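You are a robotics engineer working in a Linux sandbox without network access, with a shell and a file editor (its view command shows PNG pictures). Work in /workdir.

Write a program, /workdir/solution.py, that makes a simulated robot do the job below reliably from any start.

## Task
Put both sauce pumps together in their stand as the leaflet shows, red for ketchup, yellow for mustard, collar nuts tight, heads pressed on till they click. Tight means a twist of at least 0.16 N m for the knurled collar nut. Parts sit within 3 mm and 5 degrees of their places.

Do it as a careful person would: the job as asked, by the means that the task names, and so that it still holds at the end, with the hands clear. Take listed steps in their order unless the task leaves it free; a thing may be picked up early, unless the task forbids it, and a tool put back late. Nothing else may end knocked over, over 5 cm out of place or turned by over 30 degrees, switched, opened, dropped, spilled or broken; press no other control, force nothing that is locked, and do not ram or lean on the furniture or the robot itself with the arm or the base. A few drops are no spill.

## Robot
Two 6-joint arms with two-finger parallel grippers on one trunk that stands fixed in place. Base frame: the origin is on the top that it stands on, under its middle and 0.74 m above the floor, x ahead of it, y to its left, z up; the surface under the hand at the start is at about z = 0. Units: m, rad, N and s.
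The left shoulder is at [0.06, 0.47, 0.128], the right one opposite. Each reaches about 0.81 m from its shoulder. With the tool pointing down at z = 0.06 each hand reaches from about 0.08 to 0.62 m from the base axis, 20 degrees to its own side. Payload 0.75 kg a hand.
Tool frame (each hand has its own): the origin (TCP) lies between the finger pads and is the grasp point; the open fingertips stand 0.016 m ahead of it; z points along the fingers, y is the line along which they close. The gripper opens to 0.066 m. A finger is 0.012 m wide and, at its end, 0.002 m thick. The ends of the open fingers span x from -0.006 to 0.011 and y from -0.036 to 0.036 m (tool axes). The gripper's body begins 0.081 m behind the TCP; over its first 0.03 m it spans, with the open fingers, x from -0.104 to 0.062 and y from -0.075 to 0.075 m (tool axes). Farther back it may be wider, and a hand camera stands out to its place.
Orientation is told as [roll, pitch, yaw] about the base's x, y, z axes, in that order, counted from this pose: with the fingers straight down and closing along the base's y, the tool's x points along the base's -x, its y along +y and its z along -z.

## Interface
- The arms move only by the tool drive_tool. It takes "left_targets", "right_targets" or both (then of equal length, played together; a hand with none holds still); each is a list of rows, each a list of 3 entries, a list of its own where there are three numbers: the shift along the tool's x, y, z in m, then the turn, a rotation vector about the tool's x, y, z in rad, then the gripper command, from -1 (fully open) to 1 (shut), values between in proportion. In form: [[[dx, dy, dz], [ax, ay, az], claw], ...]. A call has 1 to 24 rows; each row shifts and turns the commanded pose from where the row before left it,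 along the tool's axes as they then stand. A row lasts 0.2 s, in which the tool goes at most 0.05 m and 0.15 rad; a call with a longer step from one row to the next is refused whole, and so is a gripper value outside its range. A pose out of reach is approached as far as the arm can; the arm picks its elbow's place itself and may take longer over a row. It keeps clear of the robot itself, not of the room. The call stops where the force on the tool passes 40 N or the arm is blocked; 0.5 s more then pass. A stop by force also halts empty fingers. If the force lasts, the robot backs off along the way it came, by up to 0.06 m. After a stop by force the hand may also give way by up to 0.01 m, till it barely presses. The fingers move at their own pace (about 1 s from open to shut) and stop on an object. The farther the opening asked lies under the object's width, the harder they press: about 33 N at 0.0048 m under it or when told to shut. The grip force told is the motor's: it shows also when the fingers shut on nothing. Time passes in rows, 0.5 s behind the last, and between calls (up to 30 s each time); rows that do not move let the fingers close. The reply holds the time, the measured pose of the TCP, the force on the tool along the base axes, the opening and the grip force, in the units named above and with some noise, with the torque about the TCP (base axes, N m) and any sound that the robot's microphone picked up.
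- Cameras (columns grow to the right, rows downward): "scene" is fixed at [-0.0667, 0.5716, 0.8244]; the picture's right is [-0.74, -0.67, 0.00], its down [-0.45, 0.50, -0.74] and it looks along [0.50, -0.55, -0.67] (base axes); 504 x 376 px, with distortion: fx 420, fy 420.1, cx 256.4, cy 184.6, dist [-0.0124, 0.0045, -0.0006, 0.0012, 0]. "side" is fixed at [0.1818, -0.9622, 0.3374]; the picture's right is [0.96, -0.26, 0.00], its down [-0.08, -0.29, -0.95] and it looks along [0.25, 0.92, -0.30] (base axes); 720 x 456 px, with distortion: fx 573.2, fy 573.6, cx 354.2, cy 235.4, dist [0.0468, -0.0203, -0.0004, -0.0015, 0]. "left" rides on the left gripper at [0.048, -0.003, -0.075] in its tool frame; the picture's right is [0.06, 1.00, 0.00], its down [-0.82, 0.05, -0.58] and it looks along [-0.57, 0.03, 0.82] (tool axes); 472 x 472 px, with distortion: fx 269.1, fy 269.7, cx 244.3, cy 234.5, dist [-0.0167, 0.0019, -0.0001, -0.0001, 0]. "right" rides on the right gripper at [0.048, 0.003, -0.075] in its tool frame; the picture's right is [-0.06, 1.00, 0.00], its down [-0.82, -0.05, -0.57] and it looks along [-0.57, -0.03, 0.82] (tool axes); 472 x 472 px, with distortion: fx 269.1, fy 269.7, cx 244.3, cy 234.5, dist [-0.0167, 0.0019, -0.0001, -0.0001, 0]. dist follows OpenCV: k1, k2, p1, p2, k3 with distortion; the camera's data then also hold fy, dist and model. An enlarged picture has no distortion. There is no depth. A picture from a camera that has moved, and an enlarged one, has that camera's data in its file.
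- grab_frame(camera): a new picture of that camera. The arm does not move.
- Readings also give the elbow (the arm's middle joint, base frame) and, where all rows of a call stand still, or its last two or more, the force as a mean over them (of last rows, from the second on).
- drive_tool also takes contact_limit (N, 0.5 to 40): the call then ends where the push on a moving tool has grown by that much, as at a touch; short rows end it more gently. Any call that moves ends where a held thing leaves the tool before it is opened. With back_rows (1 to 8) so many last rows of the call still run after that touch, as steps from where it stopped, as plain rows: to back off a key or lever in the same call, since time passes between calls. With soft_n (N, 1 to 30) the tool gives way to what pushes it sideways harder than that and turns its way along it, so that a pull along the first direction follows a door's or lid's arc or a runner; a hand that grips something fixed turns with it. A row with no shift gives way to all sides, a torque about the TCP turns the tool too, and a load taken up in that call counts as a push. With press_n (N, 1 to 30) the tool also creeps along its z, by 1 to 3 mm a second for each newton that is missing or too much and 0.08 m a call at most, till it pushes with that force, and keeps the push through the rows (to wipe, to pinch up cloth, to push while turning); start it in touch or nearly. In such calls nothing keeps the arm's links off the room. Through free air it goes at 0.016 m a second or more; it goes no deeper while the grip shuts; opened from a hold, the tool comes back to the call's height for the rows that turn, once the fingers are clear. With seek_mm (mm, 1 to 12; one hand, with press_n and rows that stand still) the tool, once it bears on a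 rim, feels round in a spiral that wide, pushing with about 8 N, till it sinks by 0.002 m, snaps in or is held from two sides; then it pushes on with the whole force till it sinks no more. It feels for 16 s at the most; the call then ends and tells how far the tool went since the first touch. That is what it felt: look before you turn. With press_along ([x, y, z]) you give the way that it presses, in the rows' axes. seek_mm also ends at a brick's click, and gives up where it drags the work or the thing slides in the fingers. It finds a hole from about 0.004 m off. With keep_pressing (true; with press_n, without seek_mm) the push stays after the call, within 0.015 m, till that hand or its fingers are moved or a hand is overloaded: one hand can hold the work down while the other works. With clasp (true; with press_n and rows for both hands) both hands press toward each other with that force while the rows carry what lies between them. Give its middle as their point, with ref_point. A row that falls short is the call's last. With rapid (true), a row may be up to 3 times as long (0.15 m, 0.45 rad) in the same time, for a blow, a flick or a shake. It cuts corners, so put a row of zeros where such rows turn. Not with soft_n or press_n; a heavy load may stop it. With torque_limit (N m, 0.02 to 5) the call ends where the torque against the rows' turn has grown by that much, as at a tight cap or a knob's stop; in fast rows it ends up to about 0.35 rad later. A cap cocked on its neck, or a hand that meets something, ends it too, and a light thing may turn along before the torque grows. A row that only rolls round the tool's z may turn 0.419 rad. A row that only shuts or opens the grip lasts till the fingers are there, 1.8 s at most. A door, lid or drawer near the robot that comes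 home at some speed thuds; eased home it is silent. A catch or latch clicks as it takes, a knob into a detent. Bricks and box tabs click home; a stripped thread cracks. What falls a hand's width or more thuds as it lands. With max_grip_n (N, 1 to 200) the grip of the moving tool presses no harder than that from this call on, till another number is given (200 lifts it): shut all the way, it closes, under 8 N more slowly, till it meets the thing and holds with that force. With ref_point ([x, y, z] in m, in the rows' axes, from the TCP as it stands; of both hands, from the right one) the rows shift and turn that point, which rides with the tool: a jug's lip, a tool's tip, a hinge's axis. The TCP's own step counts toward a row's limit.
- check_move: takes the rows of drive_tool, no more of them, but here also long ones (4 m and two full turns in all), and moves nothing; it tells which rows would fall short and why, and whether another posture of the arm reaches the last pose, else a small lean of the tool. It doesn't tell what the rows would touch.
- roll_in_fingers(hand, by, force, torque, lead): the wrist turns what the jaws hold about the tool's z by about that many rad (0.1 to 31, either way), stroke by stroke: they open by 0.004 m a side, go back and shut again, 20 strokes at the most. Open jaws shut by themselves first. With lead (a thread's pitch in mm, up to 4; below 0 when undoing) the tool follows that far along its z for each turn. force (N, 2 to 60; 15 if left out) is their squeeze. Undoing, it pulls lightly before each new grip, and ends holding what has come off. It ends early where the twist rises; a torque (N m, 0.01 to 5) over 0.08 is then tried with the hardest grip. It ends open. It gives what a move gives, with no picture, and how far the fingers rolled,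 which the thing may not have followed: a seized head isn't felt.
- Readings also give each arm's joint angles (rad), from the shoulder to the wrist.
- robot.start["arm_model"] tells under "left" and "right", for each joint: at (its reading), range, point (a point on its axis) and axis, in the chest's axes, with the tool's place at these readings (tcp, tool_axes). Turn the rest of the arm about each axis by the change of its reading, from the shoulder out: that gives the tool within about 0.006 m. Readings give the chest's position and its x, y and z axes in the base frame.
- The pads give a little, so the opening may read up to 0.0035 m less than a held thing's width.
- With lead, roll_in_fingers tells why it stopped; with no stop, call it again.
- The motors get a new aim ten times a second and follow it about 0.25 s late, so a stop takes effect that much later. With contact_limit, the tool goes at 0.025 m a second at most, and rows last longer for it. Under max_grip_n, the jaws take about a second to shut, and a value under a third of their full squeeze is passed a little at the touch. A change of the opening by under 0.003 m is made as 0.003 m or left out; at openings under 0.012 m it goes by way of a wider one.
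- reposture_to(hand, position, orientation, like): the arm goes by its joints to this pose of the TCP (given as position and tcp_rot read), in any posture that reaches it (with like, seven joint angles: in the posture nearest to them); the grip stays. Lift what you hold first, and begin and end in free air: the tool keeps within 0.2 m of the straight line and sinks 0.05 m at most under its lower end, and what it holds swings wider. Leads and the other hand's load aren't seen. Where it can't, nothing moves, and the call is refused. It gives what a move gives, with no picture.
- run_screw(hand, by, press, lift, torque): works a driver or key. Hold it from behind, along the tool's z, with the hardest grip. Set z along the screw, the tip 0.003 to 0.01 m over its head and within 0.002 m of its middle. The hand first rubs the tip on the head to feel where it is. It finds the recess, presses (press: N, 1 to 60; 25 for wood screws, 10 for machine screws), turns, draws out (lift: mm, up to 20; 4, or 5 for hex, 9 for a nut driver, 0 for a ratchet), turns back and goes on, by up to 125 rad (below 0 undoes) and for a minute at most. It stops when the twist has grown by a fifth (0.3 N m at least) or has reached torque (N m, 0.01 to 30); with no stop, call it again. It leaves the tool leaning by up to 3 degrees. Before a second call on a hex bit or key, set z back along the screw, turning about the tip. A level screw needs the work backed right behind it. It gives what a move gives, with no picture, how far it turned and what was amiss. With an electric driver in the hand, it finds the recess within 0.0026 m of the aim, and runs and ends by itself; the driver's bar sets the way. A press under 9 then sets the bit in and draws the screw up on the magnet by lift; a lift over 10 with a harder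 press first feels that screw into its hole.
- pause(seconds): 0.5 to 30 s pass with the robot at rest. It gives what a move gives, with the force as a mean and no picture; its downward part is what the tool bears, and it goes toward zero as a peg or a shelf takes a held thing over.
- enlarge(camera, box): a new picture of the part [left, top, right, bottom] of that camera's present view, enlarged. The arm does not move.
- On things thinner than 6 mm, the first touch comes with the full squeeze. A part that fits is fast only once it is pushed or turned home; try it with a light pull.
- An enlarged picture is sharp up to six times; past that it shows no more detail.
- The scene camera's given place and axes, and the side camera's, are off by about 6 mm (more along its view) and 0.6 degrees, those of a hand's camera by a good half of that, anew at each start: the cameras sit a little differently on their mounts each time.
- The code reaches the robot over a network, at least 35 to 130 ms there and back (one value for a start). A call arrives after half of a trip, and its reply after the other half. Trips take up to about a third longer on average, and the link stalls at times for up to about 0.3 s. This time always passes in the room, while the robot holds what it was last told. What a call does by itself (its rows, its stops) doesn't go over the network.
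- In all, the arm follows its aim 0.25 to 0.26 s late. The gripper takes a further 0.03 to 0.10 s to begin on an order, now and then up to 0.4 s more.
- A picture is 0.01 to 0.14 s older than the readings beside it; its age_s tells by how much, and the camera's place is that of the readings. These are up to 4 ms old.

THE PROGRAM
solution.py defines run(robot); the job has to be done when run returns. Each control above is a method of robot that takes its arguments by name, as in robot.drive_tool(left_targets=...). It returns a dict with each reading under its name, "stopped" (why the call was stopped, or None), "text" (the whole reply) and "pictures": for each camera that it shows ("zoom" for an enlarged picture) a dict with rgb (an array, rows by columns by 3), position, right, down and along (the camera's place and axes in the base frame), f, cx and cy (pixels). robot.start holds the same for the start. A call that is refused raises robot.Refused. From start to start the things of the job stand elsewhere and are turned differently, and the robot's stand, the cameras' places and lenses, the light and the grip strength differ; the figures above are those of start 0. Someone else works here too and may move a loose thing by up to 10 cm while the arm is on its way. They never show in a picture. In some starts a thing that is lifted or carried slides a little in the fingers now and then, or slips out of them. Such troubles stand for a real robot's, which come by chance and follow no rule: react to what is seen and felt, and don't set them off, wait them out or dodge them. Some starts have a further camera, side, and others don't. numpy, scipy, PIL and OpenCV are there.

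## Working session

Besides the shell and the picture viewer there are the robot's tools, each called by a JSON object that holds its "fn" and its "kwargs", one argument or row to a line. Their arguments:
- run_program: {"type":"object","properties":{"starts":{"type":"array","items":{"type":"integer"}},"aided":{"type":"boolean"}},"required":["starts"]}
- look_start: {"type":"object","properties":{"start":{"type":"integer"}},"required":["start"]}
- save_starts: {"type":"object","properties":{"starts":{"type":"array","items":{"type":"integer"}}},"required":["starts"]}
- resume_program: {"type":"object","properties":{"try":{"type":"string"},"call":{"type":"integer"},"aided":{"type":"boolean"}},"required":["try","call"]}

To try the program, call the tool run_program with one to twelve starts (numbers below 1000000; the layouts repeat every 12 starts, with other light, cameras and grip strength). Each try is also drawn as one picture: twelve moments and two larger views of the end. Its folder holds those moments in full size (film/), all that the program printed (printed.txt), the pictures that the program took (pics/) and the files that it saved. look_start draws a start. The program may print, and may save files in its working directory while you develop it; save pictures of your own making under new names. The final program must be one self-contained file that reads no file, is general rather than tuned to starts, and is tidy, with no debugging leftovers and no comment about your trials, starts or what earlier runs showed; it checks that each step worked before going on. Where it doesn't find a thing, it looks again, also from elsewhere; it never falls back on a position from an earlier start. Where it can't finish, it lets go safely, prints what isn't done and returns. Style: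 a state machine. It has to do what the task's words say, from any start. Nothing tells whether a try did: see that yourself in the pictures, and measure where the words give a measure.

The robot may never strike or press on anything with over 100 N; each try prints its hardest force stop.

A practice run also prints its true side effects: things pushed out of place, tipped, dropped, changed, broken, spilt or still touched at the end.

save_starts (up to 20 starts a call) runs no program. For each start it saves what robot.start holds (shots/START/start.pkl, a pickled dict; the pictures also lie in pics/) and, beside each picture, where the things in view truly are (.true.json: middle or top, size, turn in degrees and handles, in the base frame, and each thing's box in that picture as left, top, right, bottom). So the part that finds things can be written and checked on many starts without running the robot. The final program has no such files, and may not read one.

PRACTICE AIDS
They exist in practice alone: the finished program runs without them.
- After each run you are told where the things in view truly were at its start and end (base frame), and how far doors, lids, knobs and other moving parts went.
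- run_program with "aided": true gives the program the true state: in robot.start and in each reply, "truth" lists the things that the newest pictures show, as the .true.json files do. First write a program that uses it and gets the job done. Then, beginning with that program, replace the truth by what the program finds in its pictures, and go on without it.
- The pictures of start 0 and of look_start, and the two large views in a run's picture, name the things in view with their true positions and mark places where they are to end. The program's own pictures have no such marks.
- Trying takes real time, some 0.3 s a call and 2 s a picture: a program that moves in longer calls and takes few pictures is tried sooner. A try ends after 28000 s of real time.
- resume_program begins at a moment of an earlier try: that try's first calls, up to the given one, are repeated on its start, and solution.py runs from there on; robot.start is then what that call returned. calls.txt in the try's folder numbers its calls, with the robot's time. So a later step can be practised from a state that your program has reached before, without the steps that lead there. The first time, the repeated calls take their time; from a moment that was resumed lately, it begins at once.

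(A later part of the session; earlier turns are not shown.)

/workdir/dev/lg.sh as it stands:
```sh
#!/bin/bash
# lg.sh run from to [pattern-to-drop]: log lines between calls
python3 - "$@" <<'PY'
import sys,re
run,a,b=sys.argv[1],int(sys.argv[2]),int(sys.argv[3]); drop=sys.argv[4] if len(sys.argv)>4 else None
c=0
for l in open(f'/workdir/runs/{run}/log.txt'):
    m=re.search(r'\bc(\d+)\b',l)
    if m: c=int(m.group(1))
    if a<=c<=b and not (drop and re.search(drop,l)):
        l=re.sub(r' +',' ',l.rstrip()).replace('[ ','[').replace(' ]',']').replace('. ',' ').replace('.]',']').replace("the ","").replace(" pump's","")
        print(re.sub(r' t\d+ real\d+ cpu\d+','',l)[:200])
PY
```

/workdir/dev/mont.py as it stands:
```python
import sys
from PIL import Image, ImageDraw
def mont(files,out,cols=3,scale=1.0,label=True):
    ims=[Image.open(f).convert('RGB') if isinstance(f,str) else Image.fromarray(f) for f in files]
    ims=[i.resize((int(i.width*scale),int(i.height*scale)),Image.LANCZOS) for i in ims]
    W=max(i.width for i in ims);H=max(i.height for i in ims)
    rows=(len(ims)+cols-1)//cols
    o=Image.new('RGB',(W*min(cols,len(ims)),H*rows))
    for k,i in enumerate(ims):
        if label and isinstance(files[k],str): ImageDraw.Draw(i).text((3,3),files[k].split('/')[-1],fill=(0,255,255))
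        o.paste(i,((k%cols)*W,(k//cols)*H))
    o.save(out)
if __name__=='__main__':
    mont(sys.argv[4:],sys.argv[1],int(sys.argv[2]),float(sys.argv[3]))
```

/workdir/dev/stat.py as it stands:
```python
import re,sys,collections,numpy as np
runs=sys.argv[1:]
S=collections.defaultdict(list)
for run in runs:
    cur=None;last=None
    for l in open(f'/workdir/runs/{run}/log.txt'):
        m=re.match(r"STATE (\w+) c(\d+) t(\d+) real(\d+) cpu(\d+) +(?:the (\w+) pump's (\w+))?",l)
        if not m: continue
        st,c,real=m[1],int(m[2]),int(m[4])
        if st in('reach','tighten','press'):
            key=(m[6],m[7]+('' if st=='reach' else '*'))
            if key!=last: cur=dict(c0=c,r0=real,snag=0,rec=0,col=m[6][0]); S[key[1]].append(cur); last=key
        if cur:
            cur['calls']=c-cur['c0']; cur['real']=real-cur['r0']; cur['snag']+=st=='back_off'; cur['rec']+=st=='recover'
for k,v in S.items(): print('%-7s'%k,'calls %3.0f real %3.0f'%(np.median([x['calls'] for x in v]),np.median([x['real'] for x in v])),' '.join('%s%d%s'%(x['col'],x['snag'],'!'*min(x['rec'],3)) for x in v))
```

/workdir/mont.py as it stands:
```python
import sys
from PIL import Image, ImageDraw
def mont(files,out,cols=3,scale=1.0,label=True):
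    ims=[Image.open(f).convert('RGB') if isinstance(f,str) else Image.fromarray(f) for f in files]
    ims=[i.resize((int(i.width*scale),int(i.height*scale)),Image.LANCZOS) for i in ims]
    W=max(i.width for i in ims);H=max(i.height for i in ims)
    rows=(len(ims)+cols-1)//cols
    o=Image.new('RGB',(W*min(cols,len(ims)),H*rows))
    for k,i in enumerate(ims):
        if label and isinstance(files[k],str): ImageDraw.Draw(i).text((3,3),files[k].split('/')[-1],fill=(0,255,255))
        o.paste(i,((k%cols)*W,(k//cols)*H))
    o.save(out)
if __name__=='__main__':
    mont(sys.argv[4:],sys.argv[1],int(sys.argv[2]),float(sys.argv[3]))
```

{"fn": "run_program", "kwargs": {
  "starts": [12,13,14,15,16,17,18,19,20,21,22,23],
  "aided": true
}}

```text
start 12: the program ran to its end; ended at 2621 s after 1457 calls; force stops 1, the hardest at 40 N; side effects: none; picture: runs/025_start12/film.png
truly, at the start (base frame, m): pump stand middle [0.375, -0.144, 0.021], turned -85.0 degrees; sauce jar middle [0.378, 0.032, 0.04], turned -84.0 degrees; jar lid middle [0.213, 0.03, 0.014], turned -100.0 degrees; pump barrel middle [0.508, 0.196, 0.057], turned -85.0 degrees; valve ball middle [0.52, 0.056, 0.022], turned -85.0 degrees; pump spring middle [0.512, 0.146, 0.033], turned -85.0 degrees; red piston middle [0.516, 0.1, 0.049], turned -85.0 degrees; sauce jar middle [0.391, -0.323, 0.04], turned -77.0 degrees; jar lid middle [0.191, -0.341, 0.014], turned -76.0 degrees; pump barrel middle [0.502, -0.486, 0.057], turned -89.0 degrees; valve ball middle [0.498, -0.346, 0.022], turned -89.0 degrees; pump spring middle [0.501, -0.436, 0.033], turned -89.0 degrees; yellow piston middle [0.5, -0.39, 0.049], turned -89.0 degrees; knurled collar nut middle [0.366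, 0.139, 0.013], turned -64.0 degrees; red pump head middle [0.2, 0.165, 0.012], turned -80.0 degrees; knurled collar nut middle [0.365, -0.489, 0.013], turned -108.0 degrees
truly, at the end (base frame, m): pump stand middle [0.375, -0.144, 0.021], turned -85.0 degrees; sauce jar middle [0.38, -0.087, 0.049], turned -85.0 degrees; jar lid middle [0.381, -0.086, 0.096], turned -84.0 degrees; pump barrel middle [0.381, -0.087, 0.071], turned -113.0 degrees; valve ball middle [0.381, -0.087, 0.029], turned 78.0 degrees; pump spring middle [0.381, -0.086, 0.051], turned -94.0 degrees; red piston middle [0.381, -0.087, 0.123], turned -118.0 degrees; sauce jar middle [0.39, -0.199, 0.049], turned -85.0 degrees; jar lid middle [0.39, -0.199, 0.096], turned -83.0 degrees; pump barrel middle [0.39, -0.199, 0.071], turned -66.0 degrees; valve ball middle [0.39, -0.199, 0.029], turned 137.0 degrees; pump spring middle [0.39, -0.199, 0.051], turned -37.0 degrees; yellow piston middle [0.39, -0.199, 0.123], turned -56.0 degrees; knurled collar nut middle [0.381, -0.086, 0.114], turned -97.0 degrees; red pump head middle [0.357, -0.087, 0.169], turned -91.0 degrees; knurled collar nut middle [0.39, -0.199, 0.114], turned -75.0 degrees
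trouble: the right arm was stopped: stopped in row 5 (right hand): the held thing left the tool; the commanded
trouble: the right arm was stopped: stopped in row 4 (right hand): the force on the tool passed its limit at 4
trouble: the red pump's head is not where it was
trouble: the red pump's head is not where it was
trouble: the red pump's head is not where it was
trouble: the red pump's head is not where it was
trouble: the red pump's head is not where it was
not done: press on red head, set in yellow head, press on yellow head

start 13: the program ran to its end; ended at 3323 s after 2185 calls; force stops 0; side effects: none; picture: runs/025_start13/film.png
truly, at the start (base frame, m): pump stand middle [0.403, -0.186, 0.021], turned -73.0 degrees; sauce jar middle [0.368, 0.013, 0.04], turned -92.0 degrees; jar lid middle [0.21, -0.014, 0.014], turned -93.0 degrees; pump barrel middle [0.479, 0.161, 0.057], turned -79.0 degrees; valve ball middle [0.507, 0.024, 0.022], turned -79.0 degrees; pump spring middle [0.489, 0.112, 0.033], turned -79.0 degrees; red piston middle [0.498, 0.067, 0.049], turned -79.0 degrees; sauce jar middle [0.396, -0.389, 0.04], turned -73.0 degrees; jar lid middle [0.233, -0.291, 0.014], turned -67.0 degrees; pump barrel middle [0.559, -0.531, 0.057], turned -68.0 degrees; valve ball middle [0.506, -0.401, 0.022], turned -68.0 degrees; pump spring middle [0.54, -0.485, 0.033], turned -68.0 degrees; yellow piston middle [0.523, -0.442, 0.049], turned -68.0 degrees; knurled collar nut middle [0.359, 0.106, 0.013], turned -79.0 degrees; red pump head middle [0.241, 0.131, 0.012], turned -60.0 degrees; knurled collar nut middle [0.428, -0.523, 0.013], turned -104.0 degrees
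truly, at the end (base frame, m): pump stand middle [0.403, -0.186, 0.021], turned -73.0 degrees; sauce jar middle [0.395, -0.13, 0.049], turned -73.0 degrees; jar lid middle [0.395, -0.13, 0.096], turned -163.0 degrees; pump barrel middle [0.395, -0.13, 0.071], turned -164.0 degrees; valve ball middle [0.395, -0.13, 0.029], turned 10.0 degrees; pump spring middle [0.396, -0.13, 0.051], turned -40.0 degrees; red piston middle [0.395, -0.13, 0.123], turned -136.0 degrees; sauce jar middle [0.429, -0.238, 0.049], turned -73.0 degrees; jar lid middle [0.436, -0.236, 0.1], turned -73.0 degrees; pump barrel middle [0.438, -0.235, 0.075], turned -38.0 degrees; valve ball middle [0.442, -0.234, 0.033], turned -11.0 degrees; pump spring middle [0.44, -0.235, 0.055], turned -18.0 degrees; yellow piston middle [0.432, -0.238, 0.151], turned -47.0 degrees; knurled collar nut middle [0.395, -0.13, 0.114], turned -92.0 degrees; red pump head middle [0.375, -0.137, 0.167], turned -72.0 degrees; knurled collar nut middle [0.434, -0.237, 0.118], turned -65.0 degrees
trouble: the red pump's jar is not where it was
trouble: the right arm was stopped: stopped in row 5 (right hand): the held thing left the tool; the commanded
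trouble: the red pump's jar doesn't show in the fingers
trouble: the red pump's jar doesn't show in the fingers
trouble: the red pump's jar doesn't show in the fingers
trouble: the red pump's ball is not where it was
trouble: the red pump's ball is not where it was
not done: set in yellow head, press on yellow head

start 14: the program did not end by itself; ended at 140 s after 66 calls; force stops 0; side effects: none; picture: runs/025_start14/film.png
truly, at the start (base frame, m): pump stand middle [0.329, -0.189, 0.021], turned -109.0 degrees; sauce jar middle [0.325, 0.005, 0.04], turned -97.0 degrees; jar lid middle [0.139, -0.062, 0.014], turned -93.0 degrees; pump barrel middle [0.418, 0.129, 0.057], turned -72.0 degrees; valve ball middle [0.462, -0.004, 0.022], turned -72.0 degrees; pump spring middle [0.434, 0.081, 0.033], turned -72.0 degrees; red piston middle [0.448, 0.038, 0.049], turned -72.0 degrees; sauce jar middle [0.369, -0.379, 0.04], turned -78.0 degrees; jar lid middle [0.156, -0.292, 0.014], turned -75.0 degrees; pump barrel middle [0.481, -0.534, 0.057], turned -93.0 degrees; valve ball middle [0.489, -0.394, 0.022], turned -93.0 degrees; pump spring middle [0.484, -0.484, 0.033], turned -93.0 degrees; yellow piston middle [0.486, -0.438, 0.049], turned -93.0 degrees; knurled collar nut middle [0.33, 0.138, 0.013], turned -78.0 degrees; red pump head middle [0.116, 0.062, 0.012], turned -112.0 degrees; knurled collar nut middle [0.329, -0.554, 0.013], turned -111.0 degrees
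truly, at the end (base frame, m): pump stand middle [0.329, -0.189, 0.021], turned -109.0 degrees; sauce jar middle [0.325, 0.005, 0.04], turned -97.0 degrees; jar lid middle [0.139, -0.062, 0.014], turned -93.0 degrees; pump barrel middle [0.418, 0.129, 0.057], turned -72.0 degrees; valve ball middle [0.462, -0.004, 0.022], turned -72.0 degrees; pump spring middle [0.434, 0.081, 0.033], turned -72.0 degrees; red piston middle [0.448, 0.038, 0.049], turned -72.0 degrees; sauce jar middle [0.369, -0.379, 0.04], turned -78.0 degrees; jar lid middle [0.156, -0.292, 0.014], turned -75.0 degrees; pump barrel middle [0.481, -0.534, 0.057], turned -93.0 degrees; pump spring middle [0.484, -0.484, 0.033], turned -93.0 degrees; yellow piston middle [0.486, -0.438, 0.049], turned -93.0 degrees; knurled collar nut middle [0.33, 0.138, 0.013], turned -78.0 degrees; red pump head middle [0.116, 0.062, 0.012], turned -112.0 degrees; knurled collar nut middle [0.329, -0.554, 0.013], turned -111.0 degrees; yellow pump head middle [0.266, -0.478, 0.012], turned -92.0 degrees

start 15: the simulator could not run this start; take another

start 16: the simulator could not run this start; take another

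start 17: the simulator could not run this start; take another

start 18: the program ran to its end; ended at 1644 s after 1120 calls; force stops 0; side effects: none; picture: runs/025_start18/film.png
truly, at the start (base frame, m): pump stand middle [0.271, -0.207, 0.021], turned -93.0 degrees; sauce jar middle [0.332, 0.027, 0.04], turned -85.0 degrees; jar lid middle [0.129, -0.099, 0.014], turned -99.0 degrees; pump barrel middle [0.456, 0.084, 0.057], turned -101.0 degrees; valve ball middle [0.43, -0.053, 0.022], turned -101.0 degrees; pump spring middle [0.447, 0.035, 0.033], turned -101.0 degrees; red piston middle [0.438, -0.01, 0.049], turned -101.0 degrees; sauce jar middle [0.334, -0.407, 0.04], turned -93.0 degrees; jar lid middle [0.225, -0.39, 0.014], turned -101.0 degrees; pump barrel middle [0.427, -0.4, 0.057], turned -87.0 degrees; valve ball middle [0.419, -0.26, 0.022], turned -87.0 degrees; pump spring middle [0.424, -0.35, 0.033], turned -87.0 degrees; yellow piston middle [0.421, -0.304, 0.049], turned -87.0 degrees; knurled collar nut middle [0.338, 0.131, 0.013], turned -79.0 degrees; red pump head middle [0.219, 0.095, 0.012], turned -93.0 degrees; knurled collar nut middle [0.433, -0.509, 0.013], turned -92.0 degrees
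truly, at the end (base frame, m): pump stand middle [0.271, -0.207, 0.021], turned -93.0 degrees; sauce jar middle [0.283, -0.151, 0.049], turned -94.0 degrees; jar lid middle [0.283, -0.151, 0.096], turned -93.0 degrees; pump barrel middle [0.284, -0.151, 0.071], turned -122.0 degrees; valve ball middle [0.284, -0.151, 0.029], turned 134.0 degrees; pump spring middle [0.284, -0.15, 0.051], turned -121.0 degrees; red piston middle [0.283, -0.151, 0.123], turned -93.0 degrees; sauce jar middle [0.278, -0.263, 0.049], turned -94.0 degrees; jar lid middle [0.278, -0.263, 0.096], turned -93.0 degrees; pump barrel middle [0.279, -0.263, 0.071], turned -63.0 degrees; valve ball middle [0.279, -0.263, 0.029], turned 100.0 degrees; pump spring middle [0.278, -0.262, 0.051], turned -138.0 degrees; yellow piston middle [0.278, -0.262, 0.123], turned -62.0 degrees; knurled collar nut middle [0.283, -0.151, 0.114], turned -107.0 degrees; red pump head middle [0.261, -0.151, 0.167], turned -92.0 degrees; knurled collar nut middle [0.278, -0.263, 0.114], turned -53.0 degrees
both pumps are put together

start 19: the program ran to its end; ended at 1993 s after 1267 calls; force stops 0; side effects: none; picture: runs/025_start19/film.png
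truly, at the start (base frame, m): pump stand middle [0.279, -0.183, 0.021], turned -85.0 degrees; sauce jar middle [0.35, -0.005, 0.04], turned -93.0 degrees; jar lid middle [0.133, -0.029, 0.014], turned -105.0 degrees; pump barrel middle [0.449, 0.073, 0.057], turned -97.0 degrees; valve ball middle [0.431, -0.065, 0.022], turned -97.0 degrees; pump spring middle [0.443, 0.024, 0.033], turned -97.0 degrees; red piston middle [0.437, -0.022, 0.049], turned -97.0 degrees; sauce jar middle [0.337, -0.391, 0.04], turned -56.0 degrees; jar lid middle [0.205, -0.387, 0.014], turned -54.0 degrees; pump barrel middle [0.458, -0.417, 0.057], turned -91.0 degrees; valve ball middle [0.461, -0.277, 0.022], turned -91.0 degrees; pump spring middle [0.459, -0.367, 0.033], turned -91.0 degrees; yellow piston middle [0.46, -0.321, 0.049], turned -91.0 degrees; knurled collar nut middle [0.326, 0.123, 0.013], turned -109.0 degrees; red pump head middle [0.11, 0.065, 0.012], turned -86.0 degrees; knurled collar nut middle [0.459, -0.518, 0.013], turned -74.0 degrees
truly, at the end (base frame, m): pump stand middle [0.279, -0.183, 0.021], turned -85.0 degrees; sauce jar middle [0.284, -0.126, 0.049], turned -86.0 degrees; jar lid middle [0.284, -0.126, 0.096], turned -177.0 degrees; pump barrel middle [0.284, -0.125, 0.071], turned 159.0 degrees; valve ball middle [0.284, -0.125, 0.029], turned 11.0 degrees; pump spring middle [0.283, -0.126, 0.051], turned -126.0 degrees; red piston middle [0.284, -0.125, 0.123], turned -84.0 degrees; sauce jar middle [0.294, -0.237, 0.049], turned -85.0 degrees; jar lid middle [0.294, -0.237, 0.096], turned 5.0 degrees; pump barrel middle [0.294, -0.236, 0.071], turned -63.0 degrees; valve ball middle [0.294, -0.236, 0.029], turned -10.0 degrees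; pump spring middle [0.294, -0.237, 0.051], turned -149.0 degrees; yellow piston middle [0.294, -0.236, 0.123], turned -89.0 degrees; knurled collar nut middle [0.284, -0.126, 0.114], turned -127.0 degrees; red pump head middle [0.262, -0.127, 0.167], turned -85.0 degrees; knurled collar nut middle [0.294, -0.237, 0.114], turned -24.0 degrees
trouble: the red pump's lid is not where it was
trouble: the fingers don't hold the red pump's barrel
trouble: no room to take the red pump's barrel this way
both pumps are put together

start 20: the program ran to its end; ended at 2392 s after 1345 calls; force stops 0; side effects: none; picture: runs/025_start20/film.png
truly, at the start (base frame, m): pump stand middle [0.399, -0.15, 0.021], turned -87.0 degrees; sauce jar middle [0.378, 0.024, 0.04], turned -86.0 degrees; jar lid middle [0.259, 0.036, 0.014], turned -100.0 degrees; pump barrel middle [0.464, 0.16, 0.057], turned -84.0 degrees; valve ball middle [0.478, 0.02, 0.022], turned -84.0 degrees; pump spring middle [0.469, 0.11, 0.033], turned -84.0 degrees; red piston middle [0.473, 0.064, 0.049], turned -84.0 degrees; sauce jar middle [0.365, -0.372, 0.04], turned -88.0 degrees; jar lid middle [0.241, -0.252, 0.014], turned -56.0 degrees; pump barrel middle [0.499, -0.443, 0.057], turned -81.0 degrees; valve ball middle [0.476, -0.305, 0.022], turned -81.0 degrees; pump spring middle [0.49, -0.394, 0.033], turned -81.0 degrees; yellow piston middle [0.483, -0.348, 0.049], turned -81.0 degrees; knurled collar nut middle [0.362, 0.143, 0.013], turned -91.0 degrees; red pump head middle [0.228, 0.179, 0.012], turned -115.0 degrees; knurled collar nut middle [0.378, -0.509, 0.013], turned -98.0 degrees
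truly, at the end (base frame, m): pump stand middle [0.399, -0.15, 0.021], turned -87.0 degrees; sauce jar middle [0.406, -0.093, 0.049], turned -88.0 degrees; jar lid middle [0.406, -0.093, 0.096], turned -88.0 degrees; pump barrel middle [0.406, -0.093, 0.071], turned -142.0 degrees; valve ball middle [0.406, -0.093, 0.029], turned 21.0 degrees; pump spring middle [0.407, -0.093, 0.051], turned -92.0 degrees; red piston middle [0.406, -0.093, 0.123], turned -84.0 degrees; sauce jar middle [0.411, -0.205, 0.049], turned -88.0 degrees; jar lid middle [0.411, -0.205, 0.096], turned -87.0 degrees; pump barrel middle [0.411, -0.205, 0.071], turned -57.0 degrees; valve ball middle [0.411, -0.205, 0.029], turned 92.0 degrees; pump spring middle [0.411, -0.205, 0.051], turned 21.0 degrees; yellow piston middle [0.411, -0.205, 0.123], turned -57.0 degrees; knurled collar nut middle [0.406, -0.093, 0.114], turned -144.0 degrees; red pump head middle [0.384, -0.094, 0.167], turned -88.0 degrees; knurled collar nut middle [0.411, -0.205, 0.114], turned -66.0 degrees
both pumps are put together

start 21: the simulator could not run this start; take another

start 22: the program ran to its end; ended at 1923 s after 1422 calls; force stops 0; side effects: none; picture: runs/025_start22/film.png
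truly, at the start (base frame, m): pump stand middle [0.279, -0.186, 0.021], turned -76.0 degrees; sauce jar middle [0.37, 0.027, 0.04], turned -95.0 degrees; jar lid middle [0.153, 0.017, 0.014], turned -94.0 degrees; pump barrel middle [0.479, 0.054, 0.057], turned -94.0 degrees; valve ball middle [0.469, -0.086, 0.022], turned -94.0 degrees; pump spring middle [0.475, 0.004, 0.033], turned -94.0 degrees; red piston middle [0.472, -0.042, 0.049], turned -94.0 degrees; sauce jar middle [0.316, -0.377, 0.04], turned -82.0 degrees; jar lid middle [0.206, -0.41, 0.014], turned -75.0 degrees; pump barrel middle [0.511, -0.477, 0.057], turned -71.0 degrees; valve ball middle [0.464, -0.345, 0.022], turned -71.0 degrees; pump spring middle [0.494, -0.43, 0.033], turned -71.0 degrees; yellow piston middle [0.479, -0.386, 0.049], turned -71.0 degrees; knurled collar nut middle [0.336, 0.116, 0.013], turned -68.0 degrees; red pump head middle [0.247, 0.107, 0.012], turned -83.0 degrees; knurled collar nut middle [0.371, -0.488, 0.013], turned -108.0 degrees
truly, at the end (base frame, m): pump stand middle [0.279, -0.186, 0.021], turned -76.0 degrees; sauce jar middle [0.275, -0.129, 0.049], turned -77.0 degrees; jar lid middle [0.275, -0.129, 0.096], turned -76.0 degrees; pump barrel middle [0.275, -0.128, 0.071], turned -110.0 degrees; valve ball middle [0.275, -0.128, 0.029], turned 160.0 degrees; pump spring middle [0.275, -0.128, 0.051], turned -164.0 degrees; red piston middle [0.275, -0.129, 0.123], turned -83.0 degrees; sauce jar middle [0.302, -0.238, 0.049], turned -77.0 degrees; jar lid middle [0.302, -0.238, 0.096], turned -78.0 degrees; pump barrel middle [0.302, -0.238, 0.071], turned -49.0 degrees; valve ball middle [0.302, -0.238, 0.029], turned -75.0 degrees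; pump spring middle [0.302, -0.238, 0.051], turned 43.0 degrees; yellow piston middle [0.302, -0.238, 0.123], turned -49.0 degrees; knurled collar nut middle [0.275, -0.129, 0.114], turned -90.0 degrees; red pump head middle [0.254, -0.134, 0.167], turned -76.0 degrees; knurled collar nut middle [0.302, -0.238, 0.114], turned -102.0 degrees
trouble: the red pump's lid catches on its way in
trouble: the yellow pump's lid is not where it was
both pumps are put together

start 23: the simulator could not run this start; take another
```

```bash
cd /workdir
free -m; ls runs | tail -9; for s in 12 13 14 18 19 20 22; do tail -1 runs/025_start$s/log.txt | cut -c1-150; done; cat runs/025_start14/printed.txt | tail -5; dmesg 2>/dev/null | tail -5; python3 dev/stat.py 025_start{12,13,18,19,20,22}
```

```text
               total        used        free      shared  buff/cache   available
Mem:            3984         302        3755          13         101        3682
Swap:              0           0           0
025_start15
025_start16
025_start17
025_start18
025_start19
025_start20
025_start21
025_start22
025_start23
END c1457 t2621 real5299
END c2185 t3323 real7135
   fit c66 ri x2.0 rjar      n151 q0.86 b4 s0.8 [-0.1 -0.2 -0.1  0.1 -0.1 -0. ]
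END c1120 t1644 real4197
END c1267 t1993 real4845
END c1345 t2392 real5268
END c1422 t1923 real4832
jar     calls  64 real 153 r0 y0 r0!!! y0 r0 y0 r0 y0 r0 y0 r0 y1
lid     calls  65 real 150 r0! y0 r3 y0 r0 y0 r0! y1 r0 y2 r5! y2!
barrel  calls  82 real 188 r0 y0 r2 y0 r0 y0 r0!! y0 r0 y0 r0 y0
ball    calls  45 real  84 r0 y0 r0!!! y0!! r0 y0 r0 y0 r0 y0 r0 y0
spring  calls  66 real 152 r0 y0 r0 y0!! r0 y0 r0 y0 r1 y0 r0 y0
piston  calls  62 real 146 r0 y0 r3! y0 r0 y0 r2 y0 r0 y0 r0 y0
nut     calls  84 real 193 r0 y0 r1 y2!!! r0 y0 r0 y0 r0 y0 r1 y2
nut*    calls  54 real 374 r0 y0 r0 y0 r0 y0 r0 y0 r0 y0 r0 y0
head    calls  49 real 135 r0 r0 y0!!! r0 y0 r0 y0 r0 y0 r0 y0
head*   calls  22 real  82 r0!!! r0 r0 y0 r0 y0 r0 y0 r0 y0
```

```bash
cd /workdir && grep -n "PRINT\|NOTE" runs/025_start12/log.txt | grep -v "rolled" | cut -c1-160 | head -12; n=$(grep -n "STATE reach.*red pump's head" runs/025_start12/log.txt | head -1 | sed 's/.* c\([0-9]*\) .*/\1/'); dev/lg.sh 025_start12 $((n+20)) $((n+85)) 'fit c.*(stand|jar|lid|rack|barrel|nut|piston)' | cut -c1-150
```

```text
286:  NOTE c154 ['stopped in row 5 (right hand): the held thing left the tool; the commanded pose is now the measured one']
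287:PRINT trouble: the right arm was stopped: stopped in row 5 (right hand): the held thing left the tool; the commanded pose is now the measured one
906:  NOTE c452 ['heard: thud']
1010:  NOTE c493 ['heard: thud']
2520:  NOTE c1162 ['stops so far: 1, the hardest at 40 N', 'stopped in row 4 (right hand): the force on the tool passed its limit at 40 N (the readings are from
2523:PRINT trouble: the right arm was stopped: stopped in row 4 (right hand): the force on the tool passed its limit at 40 N (the readings are from after the st
2525:  NOTE c1163 ['stops so far: 1, the hardest at 40 N']
2526:  NOTE c1164 ['stops so far: 1, the hardest at 40 N']
2527:  NOTE c1165 ['stops so far: 1, the hardest at 40 N']
2531:  NOTE c1166 ['stops so far: 1, the hardest at 40 N']
2532:  NOTE c1167 ['stops so far: 1, the hardest at 40 N']
2549:PRINT trouble: the red pump's head is not where it was
 fit c1121 si x6.0 rhead n46 q0.85 b2 s0.8 [-0 -0.3 0.9 0.1 0.1 -0]
 fit c1122 le x6.0 rhead n64 q0.76 b1 s1.0 [-0.1 -0.2 -0.9 -0.1 0.1 -0.3]
 LOOK c1122 ri+si+le stand:0.95 jar:0.99 lid:0.95 barrel:- piston:0.84 head:0.77
STATE line_up c1122 red head h12 inhand [-1.5 0.2 -1.7 -3 0.3 -2.8] lean 0.3 miss [-0.2 0.6 1.6] tilt 30
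STATE lower c1122 red head
 c1123 r drive1 [0.1 -0.5 -5.3] miss [0.3 -0.3 -0.2] F [1.9 3.6 2] w 31.0
 c1124 r drive1 [-0.6 0.5 -5.1] miss [0.6 -0.4 1.4] F [0.6 0.8 3.1] w 31.0
 c1125 r drive1 [0 -0 0] miss [-0.5 -0 -1.5] F [1 3.1 2.3] w 31.0
 fit c1126 ri x2.4 rhead n86 q0.68 b7 s1.6 [-0 -0.2 0.2 0.6 -0.3 -0.8]
 fit c1127 si x6.0 rhead n45 q0.79 b2 s0.9 [-0.1 -0.1 -0.1 0.2 0.2 -0.1]
 fit c1128 le x6.0 rhead n63 q0.78 b1 s1.1 [-0 0.1 -0.4 -0.1 0.1 -0.3]
 LOOK c1128 ri+si+le stand:0.95 jar:0.99 lid:0.95 barrel:- piston:0.85 head:0.75
STATE line_up c1128 red head h3 inhand [-1.4 0.2 -1.6 -2.5 0.9 -3.3] lean 0.4 miss [0.2 0.1 -0.1] tilt 31
STATE lower c1128 red head
 c1129 r drive1 [-0.2 -0.3 -2.8] miss [0.1 0.3 -1.7] F [3.7 4.8 3.8] w 31.0
 c1130 r drive1 [-0.2 -0.4 -1.1] miss [0.3 0.5 0.4] F [4 6.5 4.5] w 31.0
 c1131 r drive1 [-0.3 -0.5 -3.2] miss [0.5 1.3 2] F [1.9 3.1 5.4] w 31.0
 c1132 r drive1 [-0.5 -1.3 -4] miss [0.6 1.6 3.5] F [0.9 4 8.4] w 31.0
 c1133 r drive1 [-0 -0 -0] miss [-0.1 0.1 -0] F [-0.1 0.3 5.5] w 31.0
 fit c1134 ri x2.4 rhead n85 q0.65 b15 s0.2 [-0 -0 0.2 -0.2 -0.1 0.1]
 fit c1135 si x6.0 rhead n45 q0.81 b3 s3.2 [-0.7 0.6 2 0.2 0.1 -0.1]
 fit c1136 le x6.0 rhead n63 q0.77 b1 s1.2 [-0.2 -0.1 -0.2 -0.2 0.1 -0.3]
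 LOOK c1136 ri+si+le stand:0.93 jar:0.95 lid:0.98 barrel:- piston:0.84 head:0.74
STATE let_go c1136 red head h-6 inhand [-1.1 0.2 -1.9 -2.6 0.9 -3.2] lean 1.0 miss [-0 0.3 2] tilt 32
 c1138 r drive3 [-0.2 -0 40] miss [-0.2 -0.5 -0.7] F [1 0.6 -5] w 43.0
STATE verify c1138 red head
 fit c1139 ri x2.6 rhead n95 q0.73 b17 s2.7 [0.2 0.7 -2 -2.8 0.4 -0]
 fit c1140 si x6.0 rhead n98 q0.72 b2 s5.9 [-1.7 -1.7 2.6 0.4 0.1 -0.1]
 fit c1141 sc x6.0 rhead n98 q0.86 b1 s1.4 [0.5 0.3 -2.2 0 0.1 0.1]
 LOOK c1141 ri+si+sc stand:- jar:- lid:0.72 barrel:- piston:0.45 head:0.77
 RESULT red head [0.8 -1.1 84.2] lean 3.0
 TRUTH red pump head [358 -90 173] yaw -84.0 tilt 5 | mine [380 -83 162.8] yaw -84.2 lean 3.0 stand [-85.0]
STATE choose c1141
STATE press c1141 red head
 c1143 r drive2 [0.5 -0.7 -2.3] miss [-0.5 -0.1 2.6] F [-6.3 -7.7 -4.4] w 40.0
 LOOK c1144 ri stand:0.83
 fit c1145 ri x2.9 rhead n99 q0.69 b3 s3.0 [-0.3 -0.9 0.2 -0.3 0.4 0]
 LOOK c1145 ri stand:- jar:- lid:0.84 barrel:- piston:- head:0.69
 c1147 r drive2 [-0.4 -0 -18.4] miss [0 1.3 -0.2] F [7.2 8.6 3.2] w 0.0
 c1148 r drive1 [0.1 -1.2 0.3] miss [0.2 0.4 -0.2] F [7.4 9.1 2.3] w 0.0
 c1149 r drive1 [-0.2 -0.4 -3] miss [-0.1 -0.3 0.4] F [6.5 8.9 2.1] w 0.0
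 c1150 r drive1 [0.2 0.4 -3.4] miss [0.2 -0.7 2.6] F [3.9 4.2 4.3] w 0.0
 c1151 r drive1 [0 0 0] miss [0 0 0] F [3 3.8 1.6] w 0.0
 c1152 push F 6.9 at [379.1 -86.3 201.5]
 c1153 push F 5.8 at [378.4 -87.1 201.3]
 c1154 push F 7.9 at [378.6 -86.9 201.1]
 c1155 push F 15.0 at [378.8 -87.1 201]
 c1156 push F 15.4 at [378.7 -87.4 200.8]
 c1157 push F 17.9 at [378.8 -87.3 200.8]
 c1158 push F 26.0 at [378.9 -87.1 200.6]
 c1159 push F 25.4 at [379.1 -87.3 200.5]
 c1160 push F 30.4 at [379 -87.5 200.3]
 c1161 push F 32.8 at [379 -87.6 200.3]
 NOTE c1162 ['stops so far: 1, hardest at 40 N', 'stopped in row 4 (right hand): force on tool passed its limit at 40 N (readings are from after stop)
 RESULT red head [0.8 -1.2 84.3] lean 3.0
 TRUTH red pump head [359 -89 170] yaw -83.0 tilt 13 | mine [380 -83.1 162.8] yaw -84.0 lean 3.1 stand [-85.0]
PRINT trouble: right arm was stopped: stopped in row 4 (right hand): force on tool passed its limit at 40 N (readings are from after stop); commanded 
STATE recover c1162 red head
 NOTE c1163 ['stops so far: 1, hardest at 40 N']
 NOTE c1164 ['stops so far: 1, hardest at 40 N']
 NOTE c1165 ['stops so far: 1, hardest at 40 N']
 c1165 r drive2 [-0.1 0 30] miss [-0.8 -1 4.5] F [-4.3 -4.8 -4.6] w 51.6
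STATE choose c1165
STATE press c1165 red head
 NOTE c1166 ['stops so far: 1, hardest at 40 N']
 NOTE c1167 ['stops so far: 1, hardest at 40 N']
 c1167 r drive1 [-0.9 3.6 -13.5] miss [-0.2 -2.1 6.9] F [1.6 1 3.1] w 39.6
 LOOK c1168 ri stand:0.84
 fit c1169 ri x3.0 rhead n98 q0.26 b3 s1.9 [-0.3 -0.3 -0.4 -0.2 0.3 -0]
 LOOK c1169 ri stand:- jar:- lid:0.77 barrel:- piston:- head:0.00
 fit c1170 ri x3.0 rhead n98 q0.24 b3 s1.7 [-0.3 -0.1 -0.6 -0.1 -0 0.1]
 fit c1171 si x6.0 rhead n99 q0.15 b1 s0.6 [0.2 -0.3 2.8 -0 0 -0]
 fit c1172 sc x6.0 rhead n98 q0.33 b1 s1.0 [-0.5 -0.4 6.3 -0.1 0 0]
 LOOK c1172 ri+si+sc stand:- jar:- lid:0.79 barrel:- piston:0.82 head:0.00
 RESULT red head [0.6 -0.9 84.2] lean 3.0
 TRUTH red pump head [357 -87 169] yaw -91.0 tilt 12 | mine [380 -83.2 162.8] yaw -84.1 lean 3.1 stand [-85.0]
PRINT trouble: red head is not where it was
STATE recover c1172 red head
 NOTE c1173 ['stops so far: 1, hardest at 40 N']
 NOTE c1174 ['stops so far: 1, hardest at 40 N']
 NOTE c1175 ['stops so far: 1, hardest at 40 N']
 c1175 r drive2 [-0.1 0.2 30.2] miss [0 -0.2 0.7] F [-5.7 -9 -5.4] w 51.6
 NOTE c1176 ['stops so far: 1, hardest at 40 N']
STATE search c1176 red head
 NOTE c1177 ['stops so far: 1, hardest at 40 N']
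 c1177 r drive1 [-21.4 3.2 -5.8] miss [-0.5 0.8 1.2] F [-7.2 -9.8 -5.8] w 65.5
 NOTE c1179 ['stops so far: 1, hardest at 40 N']
 c1179 r drive1 [6.1 -15.4 -1.4] miss [-0.5 0.1 -0.7] F [9.7 10.9 5.5] w 65.5
 recheck stand 2 True [375.4 -140.9 -0.4] yaw -84 lean 0 cpu 0.1
 recheck red head 2 False [380 -83.1 162.8] yaw -84 lean 3 cpu 0.0
 find red head 2 False [380 -83.1 162.8] yaw -84 lean 3 cpu 0.2
 NOTE c1181 ['stops so far: 1, hardest at 40 N']
 c1181 r drive1 [67.8 -0 10] miss [0.5 0.3 1.1] F [-7.4 -8.9 -6.1] w 65.5
 NOTE c1183 ['stops so far: 1, hardest at 40 N']
 c1183 r drive1 [24.8 -41.8 -0.7] miss [0.7 0.6 -1.4] F [10.3 9.7 5.3] w 65.5
 NOTE c1185 ['stops so far: 1, hardest at 40 N']
 c1185 r drive1 [-218.7 50 -8.1] miss [0.2 -1.5 -1] F [4.3 9.3 3.6] w 65.5
```

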